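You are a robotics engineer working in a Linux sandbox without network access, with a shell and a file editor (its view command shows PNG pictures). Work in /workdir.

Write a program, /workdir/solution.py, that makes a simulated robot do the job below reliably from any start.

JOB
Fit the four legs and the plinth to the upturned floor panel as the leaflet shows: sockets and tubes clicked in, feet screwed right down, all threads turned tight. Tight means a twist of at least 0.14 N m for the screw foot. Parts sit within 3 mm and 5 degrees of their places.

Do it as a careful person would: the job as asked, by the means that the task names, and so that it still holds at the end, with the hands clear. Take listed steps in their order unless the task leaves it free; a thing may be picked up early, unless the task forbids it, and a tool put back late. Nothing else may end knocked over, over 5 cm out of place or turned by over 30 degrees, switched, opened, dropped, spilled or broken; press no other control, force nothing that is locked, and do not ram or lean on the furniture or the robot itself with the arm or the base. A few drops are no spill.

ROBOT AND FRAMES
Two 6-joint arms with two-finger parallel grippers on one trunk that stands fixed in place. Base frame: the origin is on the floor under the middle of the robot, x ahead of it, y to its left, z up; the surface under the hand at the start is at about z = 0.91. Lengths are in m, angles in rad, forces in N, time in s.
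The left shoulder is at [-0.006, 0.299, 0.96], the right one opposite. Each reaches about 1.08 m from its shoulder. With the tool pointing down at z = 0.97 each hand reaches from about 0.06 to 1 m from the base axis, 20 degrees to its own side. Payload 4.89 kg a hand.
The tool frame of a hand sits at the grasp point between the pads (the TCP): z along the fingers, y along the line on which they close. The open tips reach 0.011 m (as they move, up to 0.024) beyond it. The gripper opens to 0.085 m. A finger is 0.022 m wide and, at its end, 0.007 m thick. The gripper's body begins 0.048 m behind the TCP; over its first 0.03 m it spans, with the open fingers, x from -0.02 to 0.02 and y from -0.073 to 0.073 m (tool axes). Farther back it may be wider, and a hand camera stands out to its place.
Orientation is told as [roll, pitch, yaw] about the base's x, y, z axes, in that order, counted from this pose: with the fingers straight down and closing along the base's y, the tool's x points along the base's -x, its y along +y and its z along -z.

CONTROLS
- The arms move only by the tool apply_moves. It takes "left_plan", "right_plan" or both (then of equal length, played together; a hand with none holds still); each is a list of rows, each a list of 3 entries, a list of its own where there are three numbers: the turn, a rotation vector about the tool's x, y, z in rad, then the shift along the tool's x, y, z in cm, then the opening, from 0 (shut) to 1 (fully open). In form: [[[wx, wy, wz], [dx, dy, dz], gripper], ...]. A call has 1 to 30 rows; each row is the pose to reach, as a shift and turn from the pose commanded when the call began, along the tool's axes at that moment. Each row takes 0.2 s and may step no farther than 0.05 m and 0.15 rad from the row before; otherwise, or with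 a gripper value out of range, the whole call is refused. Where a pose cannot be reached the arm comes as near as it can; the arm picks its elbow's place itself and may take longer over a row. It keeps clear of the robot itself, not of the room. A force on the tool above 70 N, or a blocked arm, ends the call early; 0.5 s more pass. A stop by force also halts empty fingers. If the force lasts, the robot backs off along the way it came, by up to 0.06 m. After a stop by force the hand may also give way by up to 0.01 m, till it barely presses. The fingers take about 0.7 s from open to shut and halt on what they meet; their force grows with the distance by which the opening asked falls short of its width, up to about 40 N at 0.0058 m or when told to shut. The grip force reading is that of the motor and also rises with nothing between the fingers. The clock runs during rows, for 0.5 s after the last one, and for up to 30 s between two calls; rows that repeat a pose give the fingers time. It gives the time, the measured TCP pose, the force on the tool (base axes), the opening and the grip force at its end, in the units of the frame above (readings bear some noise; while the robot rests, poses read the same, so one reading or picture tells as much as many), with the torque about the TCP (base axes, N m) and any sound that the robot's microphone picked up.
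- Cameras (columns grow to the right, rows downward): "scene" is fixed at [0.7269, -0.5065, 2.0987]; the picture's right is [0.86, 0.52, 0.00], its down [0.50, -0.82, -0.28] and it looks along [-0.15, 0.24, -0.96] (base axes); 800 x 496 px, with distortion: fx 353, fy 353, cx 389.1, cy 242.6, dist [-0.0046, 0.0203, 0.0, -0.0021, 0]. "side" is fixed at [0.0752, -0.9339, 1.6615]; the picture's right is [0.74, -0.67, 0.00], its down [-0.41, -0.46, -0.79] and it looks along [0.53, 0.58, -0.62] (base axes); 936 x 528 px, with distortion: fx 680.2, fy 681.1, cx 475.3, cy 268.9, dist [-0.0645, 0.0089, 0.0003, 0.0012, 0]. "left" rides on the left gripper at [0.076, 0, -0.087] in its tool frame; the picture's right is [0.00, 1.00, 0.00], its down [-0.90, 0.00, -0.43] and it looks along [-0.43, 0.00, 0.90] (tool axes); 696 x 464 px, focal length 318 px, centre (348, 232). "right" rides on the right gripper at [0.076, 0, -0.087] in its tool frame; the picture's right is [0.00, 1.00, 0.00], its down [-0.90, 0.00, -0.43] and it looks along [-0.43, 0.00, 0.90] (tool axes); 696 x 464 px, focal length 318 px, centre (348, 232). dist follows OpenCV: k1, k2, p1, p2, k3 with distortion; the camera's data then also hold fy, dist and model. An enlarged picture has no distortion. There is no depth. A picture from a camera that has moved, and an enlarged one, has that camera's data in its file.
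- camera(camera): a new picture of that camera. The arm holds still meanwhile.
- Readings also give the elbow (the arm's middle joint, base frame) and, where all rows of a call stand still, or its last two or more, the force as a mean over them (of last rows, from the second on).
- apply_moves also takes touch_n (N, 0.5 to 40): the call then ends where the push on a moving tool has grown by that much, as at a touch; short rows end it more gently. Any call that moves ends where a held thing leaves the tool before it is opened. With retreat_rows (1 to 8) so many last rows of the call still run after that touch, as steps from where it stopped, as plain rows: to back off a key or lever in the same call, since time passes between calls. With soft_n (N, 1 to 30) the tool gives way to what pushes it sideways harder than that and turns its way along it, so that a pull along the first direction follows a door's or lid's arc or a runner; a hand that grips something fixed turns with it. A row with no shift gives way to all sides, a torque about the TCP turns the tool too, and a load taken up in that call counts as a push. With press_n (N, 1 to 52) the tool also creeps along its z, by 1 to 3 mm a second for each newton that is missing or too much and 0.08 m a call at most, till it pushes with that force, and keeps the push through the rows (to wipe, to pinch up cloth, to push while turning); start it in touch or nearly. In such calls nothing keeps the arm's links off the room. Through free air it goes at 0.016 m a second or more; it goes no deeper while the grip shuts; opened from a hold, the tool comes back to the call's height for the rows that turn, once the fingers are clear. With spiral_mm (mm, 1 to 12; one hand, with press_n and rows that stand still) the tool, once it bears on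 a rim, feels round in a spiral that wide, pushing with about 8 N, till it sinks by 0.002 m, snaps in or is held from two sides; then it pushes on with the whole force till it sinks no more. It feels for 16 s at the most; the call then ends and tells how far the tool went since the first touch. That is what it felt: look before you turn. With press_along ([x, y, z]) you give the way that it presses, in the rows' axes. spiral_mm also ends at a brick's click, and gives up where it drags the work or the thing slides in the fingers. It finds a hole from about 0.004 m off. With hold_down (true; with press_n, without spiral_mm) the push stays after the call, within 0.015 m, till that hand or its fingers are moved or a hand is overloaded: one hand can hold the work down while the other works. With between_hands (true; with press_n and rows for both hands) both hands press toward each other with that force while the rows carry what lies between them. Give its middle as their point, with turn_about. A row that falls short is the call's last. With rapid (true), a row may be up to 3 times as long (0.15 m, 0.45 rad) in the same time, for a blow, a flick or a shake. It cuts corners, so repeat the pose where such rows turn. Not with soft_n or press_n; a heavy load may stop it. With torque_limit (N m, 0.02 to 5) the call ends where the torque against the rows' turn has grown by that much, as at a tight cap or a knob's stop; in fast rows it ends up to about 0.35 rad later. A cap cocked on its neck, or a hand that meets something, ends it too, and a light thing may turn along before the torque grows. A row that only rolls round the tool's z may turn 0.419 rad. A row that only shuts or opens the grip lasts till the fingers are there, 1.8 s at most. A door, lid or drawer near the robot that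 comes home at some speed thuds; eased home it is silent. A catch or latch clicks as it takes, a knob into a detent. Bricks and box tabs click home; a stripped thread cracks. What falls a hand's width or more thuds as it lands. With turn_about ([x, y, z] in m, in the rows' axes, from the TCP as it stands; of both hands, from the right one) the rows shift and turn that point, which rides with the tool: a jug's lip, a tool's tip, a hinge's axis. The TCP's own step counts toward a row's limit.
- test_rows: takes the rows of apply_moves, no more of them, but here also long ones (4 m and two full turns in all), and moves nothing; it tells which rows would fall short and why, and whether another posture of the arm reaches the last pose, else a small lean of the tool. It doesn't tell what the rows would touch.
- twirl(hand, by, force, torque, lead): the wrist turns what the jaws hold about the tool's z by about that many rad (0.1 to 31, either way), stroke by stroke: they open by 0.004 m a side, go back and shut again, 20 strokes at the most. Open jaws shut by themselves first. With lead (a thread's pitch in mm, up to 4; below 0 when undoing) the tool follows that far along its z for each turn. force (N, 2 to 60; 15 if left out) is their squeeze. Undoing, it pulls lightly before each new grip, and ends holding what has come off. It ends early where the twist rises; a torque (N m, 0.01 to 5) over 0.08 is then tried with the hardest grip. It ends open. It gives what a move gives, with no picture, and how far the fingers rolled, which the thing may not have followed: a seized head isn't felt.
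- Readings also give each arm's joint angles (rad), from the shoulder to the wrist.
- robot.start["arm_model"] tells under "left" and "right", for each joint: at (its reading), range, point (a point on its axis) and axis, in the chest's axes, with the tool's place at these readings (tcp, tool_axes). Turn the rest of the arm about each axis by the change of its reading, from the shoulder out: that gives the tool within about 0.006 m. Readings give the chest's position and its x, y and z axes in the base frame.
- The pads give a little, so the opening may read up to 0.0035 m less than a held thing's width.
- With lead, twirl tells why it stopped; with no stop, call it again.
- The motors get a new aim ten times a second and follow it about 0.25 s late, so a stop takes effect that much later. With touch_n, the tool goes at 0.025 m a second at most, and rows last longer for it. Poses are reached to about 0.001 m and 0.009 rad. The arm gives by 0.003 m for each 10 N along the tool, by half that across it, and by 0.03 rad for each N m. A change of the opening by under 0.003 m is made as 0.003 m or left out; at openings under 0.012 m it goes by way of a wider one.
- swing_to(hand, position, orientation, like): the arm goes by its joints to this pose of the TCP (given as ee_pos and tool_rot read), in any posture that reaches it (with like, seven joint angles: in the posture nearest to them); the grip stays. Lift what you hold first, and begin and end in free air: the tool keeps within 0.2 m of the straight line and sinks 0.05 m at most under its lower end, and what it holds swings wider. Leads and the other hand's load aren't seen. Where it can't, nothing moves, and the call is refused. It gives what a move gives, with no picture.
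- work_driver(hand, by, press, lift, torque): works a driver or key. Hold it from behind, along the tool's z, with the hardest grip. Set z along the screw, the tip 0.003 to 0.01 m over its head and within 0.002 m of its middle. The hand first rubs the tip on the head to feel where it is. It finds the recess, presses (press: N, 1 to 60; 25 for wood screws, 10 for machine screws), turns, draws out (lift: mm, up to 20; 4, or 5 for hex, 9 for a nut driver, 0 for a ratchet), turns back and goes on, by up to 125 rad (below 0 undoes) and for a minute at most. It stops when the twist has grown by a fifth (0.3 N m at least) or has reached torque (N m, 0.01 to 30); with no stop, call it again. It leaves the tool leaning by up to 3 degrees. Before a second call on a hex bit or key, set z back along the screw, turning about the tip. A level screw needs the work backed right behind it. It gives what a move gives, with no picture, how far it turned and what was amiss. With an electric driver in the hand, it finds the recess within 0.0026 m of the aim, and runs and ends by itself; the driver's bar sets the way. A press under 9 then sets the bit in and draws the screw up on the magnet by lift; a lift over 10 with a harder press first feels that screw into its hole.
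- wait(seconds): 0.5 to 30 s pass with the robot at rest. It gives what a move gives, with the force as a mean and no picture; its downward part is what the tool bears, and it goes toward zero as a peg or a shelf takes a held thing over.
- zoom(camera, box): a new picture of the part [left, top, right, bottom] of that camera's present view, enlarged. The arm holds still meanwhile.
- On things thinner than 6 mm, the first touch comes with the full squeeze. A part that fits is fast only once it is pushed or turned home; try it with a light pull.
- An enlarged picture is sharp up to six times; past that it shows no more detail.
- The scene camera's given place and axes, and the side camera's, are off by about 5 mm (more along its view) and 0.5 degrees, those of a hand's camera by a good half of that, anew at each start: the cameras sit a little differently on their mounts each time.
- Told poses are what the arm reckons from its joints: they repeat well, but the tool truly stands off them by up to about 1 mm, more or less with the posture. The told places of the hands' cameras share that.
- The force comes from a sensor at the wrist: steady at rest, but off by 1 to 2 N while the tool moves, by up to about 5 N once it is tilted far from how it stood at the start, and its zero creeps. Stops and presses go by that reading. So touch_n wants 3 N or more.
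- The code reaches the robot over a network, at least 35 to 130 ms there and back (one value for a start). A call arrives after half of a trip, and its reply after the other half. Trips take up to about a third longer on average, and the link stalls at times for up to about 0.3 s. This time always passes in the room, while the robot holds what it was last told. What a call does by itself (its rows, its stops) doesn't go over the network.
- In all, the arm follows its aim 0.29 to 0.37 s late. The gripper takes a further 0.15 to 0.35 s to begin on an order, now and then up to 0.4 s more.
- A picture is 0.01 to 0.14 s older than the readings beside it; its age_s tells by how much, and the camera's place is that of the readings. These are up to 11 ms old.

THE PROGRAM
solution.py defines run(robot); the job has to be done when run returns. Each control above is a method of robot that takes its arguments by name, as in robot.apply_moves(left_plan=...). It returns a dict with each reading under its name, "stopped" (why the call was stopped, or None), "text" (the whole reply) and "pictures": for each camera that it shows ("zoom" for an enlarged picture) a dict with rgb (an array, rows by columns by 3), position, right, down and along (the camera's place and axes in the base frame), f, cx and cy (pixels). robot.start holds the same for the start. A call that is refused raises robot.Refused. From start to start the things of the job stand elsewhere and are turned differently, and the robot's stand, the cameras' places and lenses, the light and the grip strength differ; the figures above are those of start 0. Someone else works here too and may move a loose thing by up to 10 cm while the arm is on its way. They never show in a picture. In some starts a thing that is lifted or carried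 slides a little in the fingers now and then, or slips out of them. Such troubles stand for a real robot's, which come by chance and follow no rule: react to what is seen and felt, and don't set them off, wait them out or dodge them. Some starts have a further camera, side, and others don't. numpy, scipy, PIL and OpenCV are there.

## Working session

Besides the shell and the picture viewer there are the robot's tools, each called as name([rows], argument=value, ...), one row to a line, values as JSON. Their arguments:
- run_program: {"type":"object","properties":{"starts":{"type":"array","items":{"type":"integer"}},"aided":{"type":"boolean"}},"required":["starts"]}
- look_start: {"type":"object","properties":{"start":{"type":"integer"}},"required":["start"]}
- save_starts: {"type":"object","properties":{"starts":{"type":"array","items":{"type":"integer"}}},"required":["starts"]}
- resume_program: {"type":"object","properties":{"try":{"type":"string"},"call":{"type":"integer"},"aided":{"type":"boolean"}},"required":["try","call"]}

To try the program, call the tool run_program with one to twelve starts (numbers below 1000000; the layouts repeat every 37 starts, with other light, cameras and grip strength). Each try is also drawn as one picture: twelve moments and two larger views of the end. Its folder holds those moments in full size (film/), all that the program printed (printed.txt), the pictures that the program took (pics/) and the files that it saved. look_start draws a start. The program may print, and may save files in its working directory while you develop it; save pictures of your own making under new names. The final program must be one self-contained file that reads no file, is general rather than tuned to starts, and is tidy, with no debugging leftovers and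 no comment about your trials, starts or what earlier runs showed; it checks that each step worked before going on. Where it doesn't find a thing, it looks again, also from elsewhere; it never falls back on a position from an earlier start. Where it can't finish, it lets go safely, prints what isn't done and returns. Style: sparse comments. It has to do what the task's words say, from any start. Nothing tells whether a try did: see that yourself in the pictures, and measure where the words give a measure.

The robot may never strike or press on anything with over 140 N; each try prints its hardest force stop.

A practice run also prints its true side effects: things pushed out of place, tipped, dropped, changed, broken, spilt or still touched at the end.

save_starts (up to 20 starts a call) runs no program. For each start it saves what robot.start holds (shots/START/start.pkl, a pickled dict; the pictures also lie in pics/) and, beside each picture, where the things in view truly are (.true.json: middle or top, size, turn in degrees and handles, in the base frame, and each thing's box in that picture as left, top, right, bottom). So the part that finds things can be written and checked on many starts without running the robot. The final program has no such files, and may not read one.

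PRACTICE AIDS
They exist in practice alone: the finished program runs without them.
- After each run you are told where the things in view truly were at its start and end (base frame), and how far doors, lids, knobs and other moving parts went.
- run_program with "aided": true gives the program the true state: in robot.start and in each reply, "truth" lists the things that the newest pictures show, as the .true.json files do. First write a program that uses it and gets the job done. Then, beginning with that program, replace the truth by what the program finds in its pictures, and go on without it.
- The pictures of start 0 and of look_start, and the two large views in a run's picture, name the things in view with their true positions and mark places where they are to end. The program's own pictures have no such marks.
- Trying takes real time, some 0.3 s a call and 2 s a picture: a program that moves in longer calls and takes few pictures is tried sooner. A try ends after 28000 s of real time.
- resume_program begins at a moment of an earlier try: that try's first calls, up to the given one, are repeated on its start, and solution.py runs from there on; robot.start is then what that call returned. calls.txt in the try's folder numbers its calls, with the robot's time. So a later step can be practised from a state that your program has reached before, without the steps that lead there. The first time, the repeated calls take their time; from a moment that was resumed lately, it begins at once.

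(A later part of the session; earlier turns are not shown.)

```bash
cd /workdir && cat src/f_parts.py src/g_feet.py
```

```text
# ---------------------------------------------------------------- sockets, tubes and feet

TOP = pose(R=axes(-EZ, EX))
SPINS = turn(EZ, np.arange(24) * np.pi / 12)
GIVE = np.array([0.00015, 0.00015, 0.0003])
ENTRY = {SOCKET: 0.0105, TUBE: 0.0265, FOOT: 0.0205}
RESTING_TILTS = {SOCKET: (25, 100), TUBE: (0, 90), FOOT: (0, 78, 95)}


class Hold:
    """A round stretch of a part by which the pads can take it.

    A grip is a row of: lean, height and offset in the part's frame, spin about its axis,
    spare opening, and sideways shift of the open hand.
    """

    def __init__(self, shape, width, low, high):
        self.shape, self.width, self.low, self.high = shape, width, low, high

    def tool(self, grips):
        return along(EZ, grips[..., 1]) @ along(EX, grips[..., 2]) @ turn(EY, grips[..., 0]) @ TOP

    def cost(self, grips):
        G, tip, length = self.tool(grips), tip_reach(self.width), self.high - self.low
        axis = place(inv(G), np.linspace(self.low, self.high, 60)[:, None] * EZ)
        held = (np.abs(axis[..., 0]) < 0.0095) & (np.abs(tip - 0.018 - axis[..., 2]) < 0.017)
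        contact = held.mean(1) * length
        x, z = ((axis[..., i] * held).sum(1) / held.sum(1).clip(1) for i in (0, 2))
        balls = hand_balls(self.width + 0.004)
        room = (self.shape.distance(place(G, balls[:, :3])) - balls[:, 3]).min(1)
        cost = 60 * (0.022 - contact).clip(0) + 80 * np.abs(x) + 90 * (z - tip + 0.013).clip(0) + 400 * (z - tip + 0.004).clip(0)
        return np.where((contact > min(0.009, 0.8 * length)) & (np.abs(x) < 0.005) & (room > 0.0015), cost, np.inf)

    @cached_property
    def grips(self):
        heights = np.arange(self.low - 0.024, self.high + 0.024, 0.008 if self.shape is TUBE else 0.003)
        grips = grid(rad(np.arange(-180, 180, 15)), heights, span(0.02, 0.004), [0], [0.016], [0])
        return grips[self.cost(grips) < np.inf]


HOLD = {SOCKET: Hold(SOCKET, 0.0415, 0.018, 0.043), TUBE: Hold(TUBE, 0.031, 0.045, 0.114), FOOT: Hold(FOOT, 0.048, 0.037, 0.051)}
SPARE_HOLD = {SOCKET: Hold(SOCKET, 0.056, 0.012, 0.017), TUBE: Hold(TUBE, 0.031, 0.012, 0.114), FOOT: Hold(FOOT, 0.034, 0.02, 0.037)}


def strain(arm, T):
    """How near the joints come to their ends."""
    q = arm.solve(T)[0]
    return (1 - np.minimum(q - JOINT_LOW, JOINT_HIGH - q) / 0.4).clip(0).sum(-1)


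class Fitter(Surveyor):
    """Picks up parts and sets them in."""

    def room(self, arm, T, gap, skip=(), load=()):
        other = self.other(arm)
        return arm.clearance(T, gap, self.bodies(skip), other.bulk(None if other.load else other.rest), load)

    def placing(self, arm, held, width, targets, margin=0.0):
        """The best of the target poses for a held part, and its cost."""
        T = targets @ inv(held.T)
        room = self.room(arm, T, width + 0.016)
        good = room > margin
        for way, load in ((T[good] @ along(EZ, -0.05), ()), (along(EZ, 0.06) @ T[good], [held])):
            room[good] = np.minimum(room[good], self.room(arm, way, width + 0.016, load=load))
        wrist = np.abs(arm.solve(T)[0][:, 4:] - [np.pi / 2, 0]).sum(1)
        cost = strain(arm, T) + 60 * (0.015 - room).clip(0) + 0.15 * wrist + 0.4 * np.arccos(-T[:, 2, 2].clip(-1, 1))
        cost[(room <= margin) | (T[:, 2, 2] > 0.3 - 60 * margin)] = np.inf
        return targets[cost.argmin()], cost.min()

    def picking(self, arm, part, hold, grips, crowding=True):
        """The tool poses for these grips, and their cost."""
        T = part.T @ turn(EZ, grips[:, 3]) @ hold.tool(grips) @ along(EY, grips[:, 5])
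        play = grips[:, 4] / 2 - np.abs(grips[:, 5])
        cost = (0.6 * np.arccos(-T[:, 2, 2].clip(-1, 1)) + 1.5 * np.abs(T[:, 2, 1]) + strain(arm, T)
                + 80 * (0.009 - play).clip(0) + 600 * (0.003 - play).clip(0) + 60 * np.abs(grips[:, 5]))
        cost[(T[:, 2, 2] > -0.3) | ~arm.solve(T)[1] | ~arm.solve(along(EZ, 0.05) @ T)[1]] = np.inf
        for failed in self.tried:
            cost += 1.5 * np.exp(-norm(T[:, :3, 3] - failed[:3, 3], axis=1) / 0.03 - norm(T[:, :3, :3] - failed[:3, :3], axis=(1, 2)))
        for spare in np.unique(grips[:, 4]) if crowding else ():
            i = np.flatnonzero((grips[:, 4] == spare) & (cost < np.inf))
            room = np.min([self.room(arm, T[i] @ along(EZ, -back), hold.width + gap, [part]) - 0.03 * back
                           for back, gap in ((0, 0), (0, spare), (0.015, spare), (0.05, spare))], 0)
            cost[i] += 200 * (0.006 - room).clip(0) + 1500 * (0.001 - room).clip(0)
        return T, cost

    def plan_pick(self, arm, part, hole):
        """The best grip by which the part can be taken and then set in or laid down, and its cost."""
        hold, targets = self.hold_and_targets(part.shape, hole)
        usable = hold.grips[(targets @ hold.tool(hold.grips)[:, None])[..., 2, 2].min(1) < 0.1]
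        grips = (usable[:, None] + np.arange(24)[:, None] * np.pi / 12 * np.eye(6)[3]).reshape(-1, 6)
        firmness = np.repeat(hold.cost(usable), 24)
        bound = firmness + self.picking(arm, part, hold, grips, crowding=False)[1]
        kinds = np.rint(grips[:, 0] / rad(15)) + 100 * np.rint(grips[:, 1] / 0.024)

        def placing_cost(grip):
            return self.placing(arm, Body(part.shape, inv(hold.tool(grip))), hold.width, targets, 0.003)[1]

        starts, least, order = {}, np.inf, np.argsort(bound)
        while len(order) and bound[order[0]] < min(least + 0.5, 8):
            batch, order = order[:300], order[300:]
            cost = firmness[batch] + self.picking(arm, part, hold, grips[batch])[1]
            for i, own in zip(batch[np.argsort(cost)], np.sort(cost)):
                total, later, _ = starts.get(kinds[i], (np.inf, 0, None))
                if own < least + 4 and own + later < total:
                    later = placing_cost(grips[i])
                    starts[kinds[i]], least = (own + later, later, grips[i]), min(least, own + later)
            order = order[~np.isin(kinds[order], [kind for kind, start in starts.items() if start[1] == np.inf])]
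        best, random = (None, np.inf), np.random.default_rng(0)
        for total, later, grip in sorted(starts.values(), key=lambda start: start[0])[:3]:
            best = min(best, (grip, total), key=lambda plan: plan[1])
            for scale in (1, 0.6, 0.3) if 1.2 < total < best[1] + 4 else ():
                tries = grip + scale * random.normal(size=(70, 6)) * [0.04, 0.002, 0.0015, 0.08, 0.006, 0.0015]
                tries[:, 4] = (tries[:, 4] / 0.004).round().clip(1, 5) * 0.004
                tries[0] = grip
                costs = hold.cost(tries) + self.picking(arm, part, hold, tries)[1] + later
                grip = tries[costs.argmin()]
                best = min(best, (grip, costs.min() - later + placing_cost(grip)), key=lambda plan: plan[1])
        return best

    def seats(self, shape, hole):
        return self.seat(shape, hole) @ SPINS

    def resting_places(self, shape, tilts):
        """Poses of the part lying or standing on the middle of the panel, or between the tray's holders."""
        spots = place(self.panel, grid([-0.03], [0, 0.05, -0.05], [0]))
        if shape is not TUBE:
            spots = np.r_[spots, place(self.furniture[TRAY].T, grid([0.055, -0.03], [0.305, -0.305], [0]))]
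        g = grid(np.arange(12) * np.pi / 6, rad(np.r_[tilts, np.negative(tilts)]))
        T = turn(EZ, g[:, 0]) @ turn(EY, g[:, 1]) @ pose(-shape.middle)
        T = (pose(spots)[:, None] @ along(EZ, -place(T, shape.corners)[..., 2].min(1)) @ T).reshape(-1, 4, 4)
        balls = place(T, shape.balls[:, :3])
        return T[np.min([b.distance(balls).min(1) for b in self.loose + self.legs() + self.plinth_bodies() + [SHELF]], 0) > 0.022]

    def hold_and_targets(self, shape, hole):
        if hole is None:
            return SPARE_HOLD[shape], self.resting_places(shape, RESTING_TILTS[shape][1:])
        return HOLD[shape], self.seats(shape, hole)

    def choose(self, shape):
        """The next part, its arm and its hole; no hole where it has to be laid down first."""
        parts = [b for b in self.loose if b.shape is shape]
        holes = [h for h in range(len(HOLES)) if h not in self.fitted[shape]]
        options = []
        for extra, own, rank in ((0, True, 0), (0.5, True, 1), (1, False, 0), (1.5, False, 1), (2, True, None), (3, False, None)):
            for part in parts:
                arm = self.arm_for(part.middle) if own else self.other(self.arm_for(part.middle))
                ranked = sorted(holes, key=lambda h: -self.seat(shape, h)[:2, 3] @ [0.5, arm.side])
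                if rank is None or rank < len(holes):
                    hole = None if rank is None else ranked[rank]
                    options.append((self.plan_pick(arm, part, hole)[1] + extra, part, arm, hole))
                    if options[-1][0] < 2.5:
                        break
            if min(option[0] for option in options) < 4.5 + extra:
                break
        cost, part, arm, hole = min(options, key=lambda option: option[0])
        if cost > 16:
            raise self.doubt(part, 'cannot be gripped')
        return part, arm, hole

    def pick(self, arm, part, hole):
        shape = part.shape
        self.clear_away(self.other(arm))
        pictures = self.inspect(arm, part)
        grip, cost = self.plan_pick(arm, part, hole)
        if cost > 14:
            raise Mishap(f'a {shape.name} cannot be gripped as it lies')
        hold = self.hold_and_targets(shape, hole)[0]
        T = self.picking(arm, part, hold, grip[None], crowding=False)[0][0]
        log('plan', cost, np.degrees(np.arccos(-T[2, 2])), np.degrees(grip[0]), 1e3 * grip[[1, 2, 4, 5]])
        arm.opening = hold.width + grip[4]
        self.travel(arm, T @ along(EZ, -0.05))
        picture = self.picture(arm)
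        seen, agreement = fit_part([picture], part, self.scenery(part), (0.004, 0.003, 0.002))
        shift = norm(np.cross(seen.middle - part.middle, unit(part.middle - picture.eye)))
        log('before', agreement, 1e3 * shift)
        self.tried.append(T)
        if agreement < 0.4 or shift > 0.009:
            raise self.doubt(part, 'is not where it was')
        if shift > 0.002:
            T = fit_part(pictures + [picture] * 2, part, self.scenery(part), (0.005, 0.003, 0.002))[0].T @ inv(part.T) @ T
        if not self.reach({arm: T}, 6):
            raise self.doubt(part, 'could not be reached')
        if (arm.T - T)[2, 3] > 0.0015:
            self.move(arm, along(EZ, 0.001) @ arm.T)
        self.grip(0, arm)
        log('gripped', 1e3 * arm.gap)
        if abs(arm.gap - hold.width) > 0.004:
            raise self.doubt(part, 'was not gripped')
        self.loose.remove(part)
        self.tried.pop()
        arm.load, arm.width = [Body(shape, inv(hold.tool(grip)))], hold.width
        self.move(arm, along(EZ, 0.05) @ arm.T, 0.02)
        self.check_load(arm)

    def check_load(self, arm):
        if arm.load and not arm.holds:
            name, arm.load = arm.load[0].shape.name, []
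            self.disturbed.append(arm.T[:3, 3])
            raise Mishap(f'a {name} slipped from the fingers')

    def measure_load(self, arm, pictures):
        """Finds how the part sits between the pads, where it can only slide and swivel."""
        held = arm.load[0]
        others, spread = self.scenery(held, PANEL, TRAY), (0.005, 0.002, 0.005, 0.005, 0.15, 0.005)
        fits = [fit(pictures, [held.shape], arm.T @ turn(EY, swivel) @ held.T, spread, others, (0.008, 0.005, 0.003, 0.002, 0.0015), arm.T)
                for swivel in (0, 0.15, -0.15, 0.4, -0.4)]
        T, agreement = max(fits, key=lambda f: f[1])
        change = inv(arm.T) @ T @ inv(held.T)
        log('in hand', agreement, 1e3 * change[:3, 3], np.degrees(rotvec(change)), body=Body(held.shape, T))
        if agreement > 0.35:
            held.T = inv(arm.T) @ T
        return agreement > 0.35

    def line_up(self, arm, hole):
        """Brings the held part over its hole, watched by the other hand; gives the pose in which it is seated."""
        held = arm.load[0]
        entry, hover = ENTRY[held.shape], 0.036 if held.shape is SOCKET else 0.02
        for _ in range(3):
            seat, cost = self.placing(arm, held, arm.width, self.seats(held.shape, hole))
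            if cost == np.inf:
                raise Mishap(f'the {held.shape.name} cannot be set in as it is held')
            spin, before, T = inv(self.seat(held.shape, hole)) @ seat, held.T, seat @ inv(held.T)
            self.travel(arm, along(EZ, entry + hover) @ T)
            self.check_load(arm)
            points = seat[:3, 3] + (entry + np.array([0, hover + 0.005, hover + 0.03]))[:, None, None] * EZ + 0.015 * heading(np.arange(4) * np.pi / 2)
            hiding = self.legs([(shape, hole) for shape in PARTS]) + self.plinth_bodies()[:1]
            pictures = self.watch(self.other(arm), points.reshape(-1, 3), T[:3, 1], hiding)
            measured = self.measure_load(arm, pictures)
            height = self.follow_leg(pictures, hole)
            self.check_load(arm)
            if height is None:
                self.refind_panel()
            elif measured and norm(rotvec(inv(before) @ held.T)) < 0.2:
                seat = along(EZ, height) @ self.seat(held.shape, hole) @ spin
                self.move(arm, along(EZ, entry + 0.008) @ seat @ inv(held.T), 0.015)
                return seat
        raise Mishap(f'the {held.shape.name} cannot be lined up with its hole')

    def insert(self, arm, hole):
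        """Lowers the held part into its hole until it stands there; gives the force reading in free air."""
        held = arm.load[0]
        entry, bottom = ENTRY[held.shape], THREAD * (held.shape is FOOT)
        for _ in range(3):
            seat, free = self.line_up(arm, hole), arm.force
            for force in (4, 10, None):
                if force:
                    self.move(arm, along(EZ, bottom - 0.004) @ seat @ inv(held.T), 0.002, touch_n=force)
                else:
                    self.play({arm: [arm.T] * 3}, press_n=10, spiral_mm=4, press_along=(-arm.T[2, :3]).tolist())
                self.check_load(arm)
                offset = (arm.T @ held.T - seat)[:3, 3]
                log('lowered', str(force), 1e3 * offset, arm.force - free)
                if offset[2] < (bottom + 0.004 if force == 4 else entry - 0.005):
                    self.panel = pose(offset * [1, 1, 0]) @ self.panel
                    return free
            self.move(arm, along(EZ, 0.02) @ arm.T)
        raise Mishap(f'the {held.shape.name} does not go into its hole')

    def bear(self, arm, force, free, extra=0.0):
        """Moves by the arm's give so that it presses down with that force; free is the reading in free air."""
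        R = arm.T[:3, :3]
        change = -(force - (arm.force - free)[2]) * EZ
        self.move(arm, pose(R @ (GIVE * (R.T @ change)) - extra * EZ) @ arm.T, 0.003)

    def click(self, arm, free, forces):
        """Presses down harder and harder until a snap is heard, and lets up."""
        self.sounds = ''
        for force in forces:
            self.bear(arm, force, free, 0.001)
            log('press', force, arm.force - free, 1e3 * arm.T[2, 3], sounds=self.sounds)
            if 'snap' in self.sounds:
                break
        self.bear(arm, 1, free)
        return 'snap' in self.sounds

    def let_go(self, arm):
        arm.load = []
        self.grip(arm.gap + 0.016, arm)
        self.move(arm, arm.T @ along(EZ, -0.05), 0.025)

    def press_home(self, shape, hole):
        """Presses a part that stands in its hole down by its rim, with the fingertips."""
        gap = HOLD[shape].width - 0.010
        arm = self.check_leg(hole)[0]
        tilts = rad(np.array([0, 10, -10, 20, -20]))
        T = self.seats(shape, hole) @ along(EZ, shape.height) @ (turn(EY, tilts) @ TOP @ along(EZ, -tip_reach(gap)))[:, None]
        hover = along(EZ, 0.012) @ T
        cost = np.where(np.minimum(self.room(arm, hover, gap), self.room(arm, T, gap, [(shape, hole)])) > 0.003,
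                        strain(arm, hover) + 3 * np.abs(tilts)[:, None] + 0.1 * np.abs(arm.solve(T)[0][..., 5]), np.inf)
        if cost.min() == np.inf:
            return False
        best = np.unravel_index(cost.argmin(), cost.shape)
        arm.opening = gap
        self.travel(arm, hover[best])
        free = arm.force
        self.move(arm, along(EZ, -0.004) @ T[best], 0.003, touch_n=5)
        clicked = self.click(arm, free, (45, 60, 60))
        low = (arm.T - T[best])[2, 3] < 0.0015 + 0.011 * abs(np.sin(tilts[best[0]]))
        log('pressed home', 1e3 * (arm.T - T[best])[2, 3])
        self.move(arm, along(EZ, 0.04) @ arm.T)
        return clicked or low

    def lay_down(self, arm):
        held = arm.load[0]
        self.clear_away(self.other(arm))
        places = self.resting_places(held.shape, RESTING_TILTS[held.shape])
        for height in (0, 0.008, 0.02):
            target, cost = self.placing(arm, held, arm.width, along(EZ, height) @ places)
            if cost < np.inf:
                break
        else:
            raise Mishap(f'there is no place to lay the {held.shape.name} down')
        self.travel(arm, along(EZ, 0.03) @ target @ inv(held.T))
        self.check_load(arm)
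        self.move(arm, along(EZ, -0.004 - height) @ target @ inv(held.T), 0.003, touch_n=3)
        self.let_go(arm)
        self.disturbed.append(target[:3, 3])

    def fit_next(self, shape):
        """Takes a part of that shape to a free hole."""
        self.update_stock(shape)
        part, arm, hole = self.choose(shape)
        self.pick(arm, part, hole)
        if hole is None:
            return self.lay_down(arm)
        free = self.insert(arm, hole)
        if shape is not FOOT and self.click(arm, free, (32, 48, 50)):
            self.secured.add((shape, hole))
        self.fitted[shape].add(hole)
        self.let_go(arm)

# ---------------------------------------------------------------- screwing the feet down

TIGHT = 0.22
FOOT_LEANS, SPIN_STEP, NIP_STEPS = rad([0, -12, 12, -24, 24, -36, 36, -48, 48]), np.pi / 32, 6


class Screwer(Fitter):
    """Screws feet down with one hand and tightens them while the other holds the tube."""

    def foot_grips(self, arm, hole, bulk=None, height=0.0):
        """Tool poses round a foot, by lean and clockwise spin, and which of them are free."""
        spins = self.seat(FOOT, hole) @ turn(EZ, -np.arange(64) * SPIN_STEP) @ along(EZ, 0.044 + height)
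        T = spins @ (turn(EY, FOOT_LEANS) @ TOP @ along(EZ, -0.011))[:, None]
        free = arm.clearance(T, HOLD[FOOT].width + 0.016, self.bodies([(FOOT, hole)]), bulk) > 0.003
        return T, free & arm.solve(T @ along(EZ, -0.035))[1] & (np.abs(arm.solve(T)[0][..., 5]) < 2.9)

    def stroke(self, arm, hole, height):
        """Where a long free turn of the hand round a foot begins, and its angle."""
        T, free = self.foot_grips(arm, hole, self.other(arm).bulk(), height)
        angles = (np.cumprod([np.roll(free, -k, 1) for k in range(64)], 0).sum(0) - 2) * SPIN_STEP
        best = np.unravel_index((angles - 2.5 * np.abs(FOOT_LEANS)[:, None]).argmax(), free.shape)
        return np.roll(T, -1, 1)[best], angles[best]

    def take(self, arm, T, width, back=0.035):
        """Comes up to a fitted part with open fingers."""
        arm.opening = width + 0.016
        self.travel(arm, T @ along(EZ, -back))
        if not self.reach({arm: T}, 6):
            raise Mishap(f'the {arm.name} hand met something at a leg')

    def squeeze(self, arm, width):
        self.grip(0, arm)
        if abs(arm.gap - width) > 0.004:
            raise Mishap(f'the {arm.name} hand did not grip the leg')

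    def round_foot(self, hole, T, angle, step, lead=PITCH):
        seat = self.seat(FOOT, hole)
        angles = np.linspace(0, angle, int(np.ceil(angle / step)) + 1)
        return seat @ turn(EZ, -angles) @ along(EZ, -lead * angles / (2 * np.pi)) @ inv(seat) @ T

    def twist(self, arm, hole):
        return (arm.torque + np.cross((arm.T - self.seat(FOOT, hole))[:3, 3], arm.force))[2]

    def nip(self, arm, hole, free):
        """Turns the gripped foot on in small steps and lets go; tells whether it was tight."""
        for _ in range(9):
            self.play({arm: self.round_foot(hole, arm.T, 0.02, 0.02, 0)[1:]})
            twist = self.twist(arm, hole)
            log('nip', twist - free)
            if twist - free > TIGHT + 0.03:
                break
        self.grip(HOLD[FOOT].width + 0.014, arm)
        log('twist', twist - self.twist(arm, hole))
        return twist - self.twist(arm, hole) > TIGHT

    def run_down(self, arm, hole, height):
        """Turns a foot that stands that much too high until it is down."""
        width = HOLD[FOOT].width
        start, angle = self.stroke(arm, hole, height)
        if angle < 1:
            raise Mishap('there is no room to turn a foot')
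        log('stroke', angle, np.degrees(np.arccos(-start[2, 2] * 0.99999)), 1e3 * height)
        self.take(arm, start, width)
        needed = 2 * np.pi * height / PITCH + 1
        strokes = int(np.ceil(needed / angle))
        for done in np.arange(strokes) * needed / strokes:
            rows = self.round_foot(hole, along(EZ, -done * PITCH / (2 * np.pi)) @ start, needed / strokes, 0.25 if start[2, 2] < -0.999 else 0.15)
            if done:
                self.travel_round(arm, hole, rows[0])
            self.squeeze(arm, width)
            stopped = self.play({arm: rows[1:]}, rapid=True, torque_limit=0.35)
            log('turned', needed / strokes, arm.force, stopped=stopped and stopped[:40])
            self.grip(width + 0.014, arm)
            if stopped:
                break
        self.move(arm, arm.T @ along(EZ, -0.035))

    def travel_round(self, arm, hole, T):
        """Turns the open hand back round the foot to that pose."""
        change = T @ inv(arm.T)
        angle = np.arctan2(change[1, 0], change[0, 0]) % (2 * np.pi)
        self.play({arm: self.round_foot(hole, T, angle, 0.35 if T[2, 2] < -0.999 else 0.15, 0)[::-1]}, rapid=True)

    def plan_tightening(self, hole):
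        """The arm that holds the tube and its pose, and where the other's short stroke begins."""
        hold, best = HOLD[TUBE], (np.inf,)
        grips = grid(rad([-90, -80, -70, -60, 60, 70, 80, 90]), [0.072, 0.089, 0.097], [0], np.arange(36) * np.pi / 18, [0], [0])
        T = self.seat(TUBE, hole) @ turn(EZ, grips[:, 3]) @ hold.tool(grips) @ along(EZ, -0.011)
        for holder in self.arms:
            arm = self.other(holder)
            strokes, free = self.foot_grips(arm, hole)
            balls = np.concatenate(arm.balls(strokes[free], HOLD[FOOT].width + 0.016), 1)
            balls = balls[:, balls[..., 3].max(0, initial=0) > 0.005] * PADDING
            effort = np.where(free, strain(arm, strokes) + 1.5 * np.abs(FOOT_LEANS)[:, None], np.inf)
            room = np.min([self.room(holder, T @ along(EZ, -back), hold.width + spare, [(TUBE, hole)])
                           for back, spare in ((0, 0), (0, 0.016), (0.025, 0.016), (0.05, 0.016))], 0)
            cost = np.where(room > 0.003, strain(holder, T) + 100 * (0.009 - room).clip(0), np.inf)
            for i in np.argsort(cost):
                if cost[i] + effort.min() >= best[0] - 0.1:
                    break
                gaps = ball_gap(balls, np.concatenate(holder.balls(T[i], hold.width + 0.016))[None] * PADDING)
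                total = effort.copy()
                total[free] += np.where(gaps > 0.008, 100 * (0.03 - gaps).clip(0), np.inf)
                total = np.max([np.roll(total, -k, 1) for k in range(NIP_STEPS)], 0)
                if cost[i] + total.min() < best[0]:
                    best = cost[i] + total.min(), holder, T[i], strokes[np.unravel_index(total.argmin(), free.shape)]
        if best[0] == np.inf:
            raise Mishap('there is no room for both hands at a leg')
        return best[1:]

    def tighten(self, hole):
        holder, T, start = self.plan_tightening(hole)
        arm, width = self.other(holder), HOLD[FOOT].width
        log('tighten', np.degrees(np.arccos(-start[2, 2] * 0.99999)), np.degrees(np.arccos(-T[2, 2])), holder=holder.name)
        self.clear_away(arm)
        self.take(holder, T, HOLD[TUBE].width, 0.05)
        self.squeeze(holder, HOLD[TUBE].width)
        self.take(arm, start, width)
        rows, tight = self.round_foot(hole, start, 0.3, 0.03, 0), False
        for _ in range(16):
            free = self.twist(arm, hole)
            self.squeeze(arm, width)
            stopped = self.play({arm: rows[1:]}, torque_limit=0.12)
            log('held turn', np.degrees(rotvec(inv(start) @ arm.T)), stopped=stopped and stopped[:40])
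            if stopped and self.nip(arm, hole, free):
                tight = True
                break
            self.grip(width + 0.014, arm)
            self.move(arm, start)
        self.grip(HOLD[TUBE].width + 0.016, holder)
        self.move(arm, arm.T @ along(EZ, -0.035))
        self.clear_away(arm)
        self.move(holder, holder.T @ along(EZ, -0.05))
        return tight

    def screw_down(self, hole):
        for _ in range(3):
            arm, height = self.check_leg(hole)
            if height < 0.0012:
                break
            self.run_down(arm, hole, min(height + 0.001, THREAD))
        if not self.tighten(hole) or self.check_leg(hole)[1] > 0.0025:
            raise Mishap('a foot is not yet down and tight')
        self.secured.add((FOOT, hole))
```

```bash
cd /workdir && cat t_pl3.py t_pl.py t_x.py dev/log.py lg.sh; ls dev runs
```

```text
from t_pl import *
import time,sys
for s in map(int,sys.argv[1:]):
    j,_,_=tcell(s)
    for k in range(4):
        t=time.time()
        try: p=j.plan_carriage()
        except Mishap as m: print(s,m,round(time.time()-t,1)); break
        tl=[(a.name[0],round(np.degrees(np.arccos(-G[2,2]*.99999))),round(np.degrees(np.arctan2(G[1,2],G[0,2])))) for a,G in p.grips.items()]
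        print(s,Body(BOARD,j.plinth).middle.round(2),'%.1fs c%.1f'%(time.time()-t,p.cost),tl,'tip',round(np.degrees(norm(rotvec(inv(j.plinth)@p.stops[1])))),len(p.stops),'h%.3f'%p.stops[3][2,3],(inv(j.panel)@p.stops[-1])[:2,3].round(3),flush=True)
        if np.allclose(p.stops[-1],j.plinth_seat()): break
        j.plinth=p.stops[-1]
from rv import *
from dump import truth
def tcell(s):
    T={t['name']:t for t in truth(s)}; j=Job(Rb); pa,pl=T['unit floor panel'],T['plinth board']
    y=(pa['yaw']+180)%180-90
    j.panel=pose([*pa['centre'][:2],PANEL_Z])@turn(EZ,rad(y if s!=29 else -90))
    j.plinth=pose([*pl['centre'][:2],pl['centre'][2]-.0725])@turn(EZ,rad(pl['yaw']+90))@along(EX,-.0285)
    if abs(rad(pl['yaw']+90))<1.5 and s in (3,6,7,8,10,25,28): j.plinth=j.plinth@along(EX,.0285)@turn(EZ,np.pi)@along(EX,-.0285)
    j.furniture[TRAY]=Body(TRAY,pose([*pa['centre'][:2],TRAY_Z])); j.furniture[STAND]=Body(STAND,j.plinth)
    j.furniture[LEAFLET]=Body(LEAFLET,pose([pa['centre'][0]+.35,pa['centre'][1]-.5,TABLE_Z])@turn(EZ,-.2)@turn(EY,.42))
    j.loose=[Body(FOOT,pose(t['centre'])@pose(-FOOT.middle)) for n,t in T.items() if 'foot' in n]
    j.fitted[SOCKET]={0,1,2,3}; j.fitted[TUBE]={0,1,2,3}
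    return j,pa,pl
if __name__=='__main__':
  import time
  for s in range(37):
    j,pa,pl=tcell(s); t=time.time(); g,c=j.plan_rings(j.plinth)
    f=lambda G:(round(np.degrees(np.arccos(-G[2,2]))),round(np.degrees(np.arctan2(G[1,2],G[0,2]))))
    print(s,pa['yaw'],pl['yaw'],j.plinth[:2,3].round(2),round(c,2),g and [f(G) for G in g.values()],round(time.time()-t,1))
from t_pl import *
j,_,_=tcell(29)
parks = j.panel @ pose(PARKS * [1, 1, 0]) @ turn(EZ, PARKS[:, 2]) @ along(EX, -BOARD_X)
for p in parks[12:14]:
    print(p[:2,3],p[0,0],plinth_room(p[None], j.legs()+j.loose+[SHELF]), bool(j.plan_move(j.plinth,p)), bool(j.plan_move(p,j.plinth_seat())))
    for stops in j.ways(j.plinth,j.plinth,p):
        lean, yaw = RING_GRIPS.T
        G = {arm: pose((0, arm.side * CLIP_Y, CLIP_Z)) @ turn(EZ, yaw) @ turn(EY, -lean) @ TOP @ along(EZ, -0.006) for arm in j.arms}
        if p[0,0]>0: print(j.is_clear(stops),[np.isfinite(j.grip_costs(a,G[a],stops,RING_WIDTH,.06,j.plinth)).sum() for a in j.arms])
j,_,_=tcell(28); j.plinth=j.panel@pose((.154,0,0))@turn(EZ,np.pi)
tilt, side = PINCHES.T
top=pose((BOARD_X, 0, BOARD_TOP))
G = top @ along(EZ, 0.009 * np.abs(tilt) - 0.016) @ turn(EX, tilt) @ TOP @ turn(EZ, side) @ along(EZ, -0.005)
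R=j.arms[1]
for h in (0,.05,.1,.12,.13,.146):
    r=R.clearance(along(EZ,h)@j.plinth@G,.016,j.bodies(PLINTH)); print(h,[(round(np.degrees(t)),round(np.degrees(s))) for t,s,x in zip(tilt,side,r) if x>0])

import pickle as _pk, time as _tm, traceback as _tb
_S=dict(truth=[],t=0,n=0,pic=0,job=None,pics=[])
_LOG=open('log.txt','w')
_print=print
def print(*a):
    _print(*a); _LOG.write('%6.1f #%d !! '%(_S['t'],_S['n'])+' '.join(map(str,a))+'\n'); _LOG.flush()
def log(tag,*vals,body=None,plinth=None,**kw):
    out=[tag]+[(str(np.round(v,2 if np.abs(v).max()<3 else 1).tolist()) if not isinstance(v,str) else v) for v in vals]+[f'{k}={v}' for k,v in kw.items() if v]
    if body is not None:
        c=[t for t in _S['truth'] if body.shape.name in t['name']]
        if c:
            t=min(c,key=lambda t:norm(t['centre']-body.middle))
            out.append('ERR %s tilt %.1f/%s'%((1e3*(body.middle-t['centre'])).round(1).tolist(),np.degrees(np.arccos(body.T[2,2].clip(-1,1))),t['tilt']))
    if plinth is not None:
        c=[t for t in _S['truth'] if t['name']=='plinth board']
        if c: out.append('ERR %s yaw %.1f/%s tilt %s'%((1e3*(place(plinth,np.array([[.0285,0,.0725]]))[0]-c[0]['centre'])).round(1).tolist(),np.degrees(np.arctan2(plinth[1,0],plinth[0,0]))-90,c[0]['yaw'],c[0]['tilt']))
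    j=_S['job']
    if tag in('target','panel') and j:
        c=[t for t in _S['truth'] if t['name']=='unit floor panel']
        if c: out.append('PERR %s'%(1e3*(j.panel[:2,3]-c[0]['centre'][:2])).round(1).tolist())
    _LOG.write('%6.1f #%d p%d '%(_S['t'],_S['n'],_S['pic'])+' '.join(out)+'\n'); _LOG.flush()
class _Rb:
    def __init__(s,r): s.r=r; s.start=r.start; s.Refused=r.Refused
    def __getattr__(s,k):
        f=getattr(s.r,k)
        def g(**a):
            j=_S['job']
            if j: _pk.dump(_state(j),_S['sf']); _S['sf'].flush()
            r=f(**a); _S['n']+=1; _S['t']=r.get('t',_S['t'])
            if r.get('truth'): t=r['truth']; _S['truth']=t['things'] if isinstance(t,dict) else t
            if k=='camera':
                _S['pic']+=1; d=dict(r['pictures'][a['camera']]); d['rgb']=cv2.imencode('.png',d['rgb'])[1] if _KEEP else None
                _pk.dump(dict(n=_S['n'],pic=_S['pic'],cam=a['camera'],data=d,truth=_S['truth'],state=_state(j)),_S['pf']); _S['pf'].flush()
            if r.get('stopped') and k=='apply_moves' and not any(o in a for o in('touch_n','torque_limit','press_n')): log('STOP',r['stopped'])
            for x in r['text'].splitlines():
                if x.startswith(('heard','row')) or 'short' in x: log('TEXT',x[:200])
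            return r
        return g
_KEEP=True
_SH={s.name:s for s in PARTS+(TRAY,LEAFLET,STAND,SHELF.shape,UNSEEN.shape)}
def _bodies(bs): return [(b.shape.name,b.T,b.score) for b in bs if b.shape.name in _SH]
def _state(j):
    return dict(n=_S['n'],panel=j.panel,plinth=j.plinth,plinth_fitted=j.plinth_fitted,furniture=_bodies(j.furniture.values()),loose=_bodies(j.loose),
        fitted={s.name:set(h) for s,h in j.fitted.items()},secured={(s.name,h) for s,h in j.secured},
        arms=[dict(name=a.name,lens=a.lens,opening=a.opening,width=a.width,gap=a.gap,T=a.T,load=_bodies(a.load)) for a in j.arms])
def _mk(l):
    out=[]
    for n,T,sc in l: b=Body(_SH[n],T); b.score=sc; out.append(b)
    return out
def _restore(j,d):
    j.panel,j.plinth,j.plinth_fitted=d['panel'],d['plinth'],d['plinth_fitted']; j.furniture={b.shape:b for b in [SHELF]+_mk(d['furniture'][1:])}; j.loose=_mk(d['loose'])
    j.fitted={_SH[n]:h for n,h in d['fitted'].items()}; j.secured={(_SH[n],h) for n,h in d['secured']}
    for a,e in zip(j.arms,d['arms']): a.lens,a.opening,a.width,a.load=e['lens'],e['opening'],e['width'],_mk(e['load'])
_init=Job.__init__
def _init2(j,robot):
    _init(j,robot); _S['job']=j
    if 'RESUME' in globals():
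        f=open('/workdir/runs/%s/states.pkl'%RESUME[0],'rb')
        while True:
            d=_pk.load(f)
            if d['n']>=RESUME[1]: break
        _restore(j,d); _S['n']=RESUME[1]; j.take_stock=lambda:None; j.fixed_cameras=['scene']
Job.__init__=_init2
_run=run
def run(robot):
    _S['sf']=open('states.pkl','wb'); _S['pf']=open('pics.pkl','wb')
    try: _run(_Rb(robot))
    except Mishap as m: print('GAVE UP',m)
    except Exception: print(_tb.format_exc()[-500:])
    print('end t=%.0f calls %d pics %d cpu %.0f'%(_S['t'],_S['n'],_S['pic'],_tm.process_time()))
#!/bin/bash
# condensed log: only things of note
for r in "$@"; do echo "== $r"; python3 - "$r" <<'P'
import sys,re,glob
for l in open(glob.glob('/workdir/runs/'+sys.argv[1]+'/log.txt')[0]):
    w=l.split(); l=l.rstrip()
    if len(w)<4: print(l[:160]); continue
    tag=w[3]
    num=lambda i: float(w[i])
    try:
        if tag=='lowered' and w[4]=='plinth' and num(5)<3: continue
        if tag=='plinth' and w[4]!='on' and num(4)>.45: continue
        if tag in('nip','panel','gripped','plan','stroke','held','listed','top','lifted','turned','tighten'): continue
        if tag=='press' and (w[4]!='50' or 'snap' in l): continue
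        if tag=='TEXT' and 'snap' in l: continue
        if tag=='inspect' and num(5)>.65 and 'ERR' in l and max(abs(x) for x in eval(re.search(r'ERR (\[.*?\])',l).group(1)))<3.5: continue
        if tag=='inspect' and num(5)>.65 and 'ERR' not in l: continue
        if tag=='before' and num(4)>.55 and num(5)<3: continue
        if tag=='in' and num(5)>.55 and abs(eval(re.findall(r'\[.*?\]',l)[1])[1])<5: continue
        if tag=='target' and num(4)>.5: continue
        if tag=='lowered' and w[4]=='4': continue
        if tag=='twist' and (num(4)<.15 or .22<num(4)<.5): continue
        if tag in('hangs','standing') and num(4)>.5: continue
        if tag=='slid' and num(4)<3: continue
    except Exception: pass
    print(l[:190])
P
done
dev:
cal0.py
collect.py
e1.py
e10.py
e11.py
e2.py
e3.py
e4.py
e5.py
e6.py
e7.py
e8.py
e9.py
kin.py
lib0.py
lib1.py
log.py
nofeet.py
notplinth.py
pinch.py
t_cal.py

runs:
003_start0
004_start0
005_start0
005_start1
005_start11
005_start17
005_start2
005_start25
005_start28
005_start29
005_start3
005_start30
005_start6
005_start8
006_start2
006_start6
006_start9
007_start9
008_start6
009_start6
010_start6
011_start11
011_start2
011_start9
012_start0
012_start11
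012_start2
012_start9
013_start0
013_start11
013_start20
013_start9
014_start11
014_start17
014_start2
014_start28
015_start0
015_start1
015_start29
015_start3
016_start10
016_start11
016_start17
016_start2
016_start23
016_start25
016_start4
016_start5
016_start6
016_start7
016_start8
016_start9
017_start0
017_start1
017_start2
017_start4
018_start0
018_start11
018_start4
018_start8
019_start4
020_start0
020_start28
020_start3
020_start8
021_start0
021_start11
021_start23
021_start8
022_start38
022_start39
022_start40
022_start48
022_start60
022_start64
022_start65
022_start69
023_start38
023_start43
023_start44
023_start46
023_start47
023_start49
023_start60
023_start62
024_start44
025_start44
026_start44
027_start60
```

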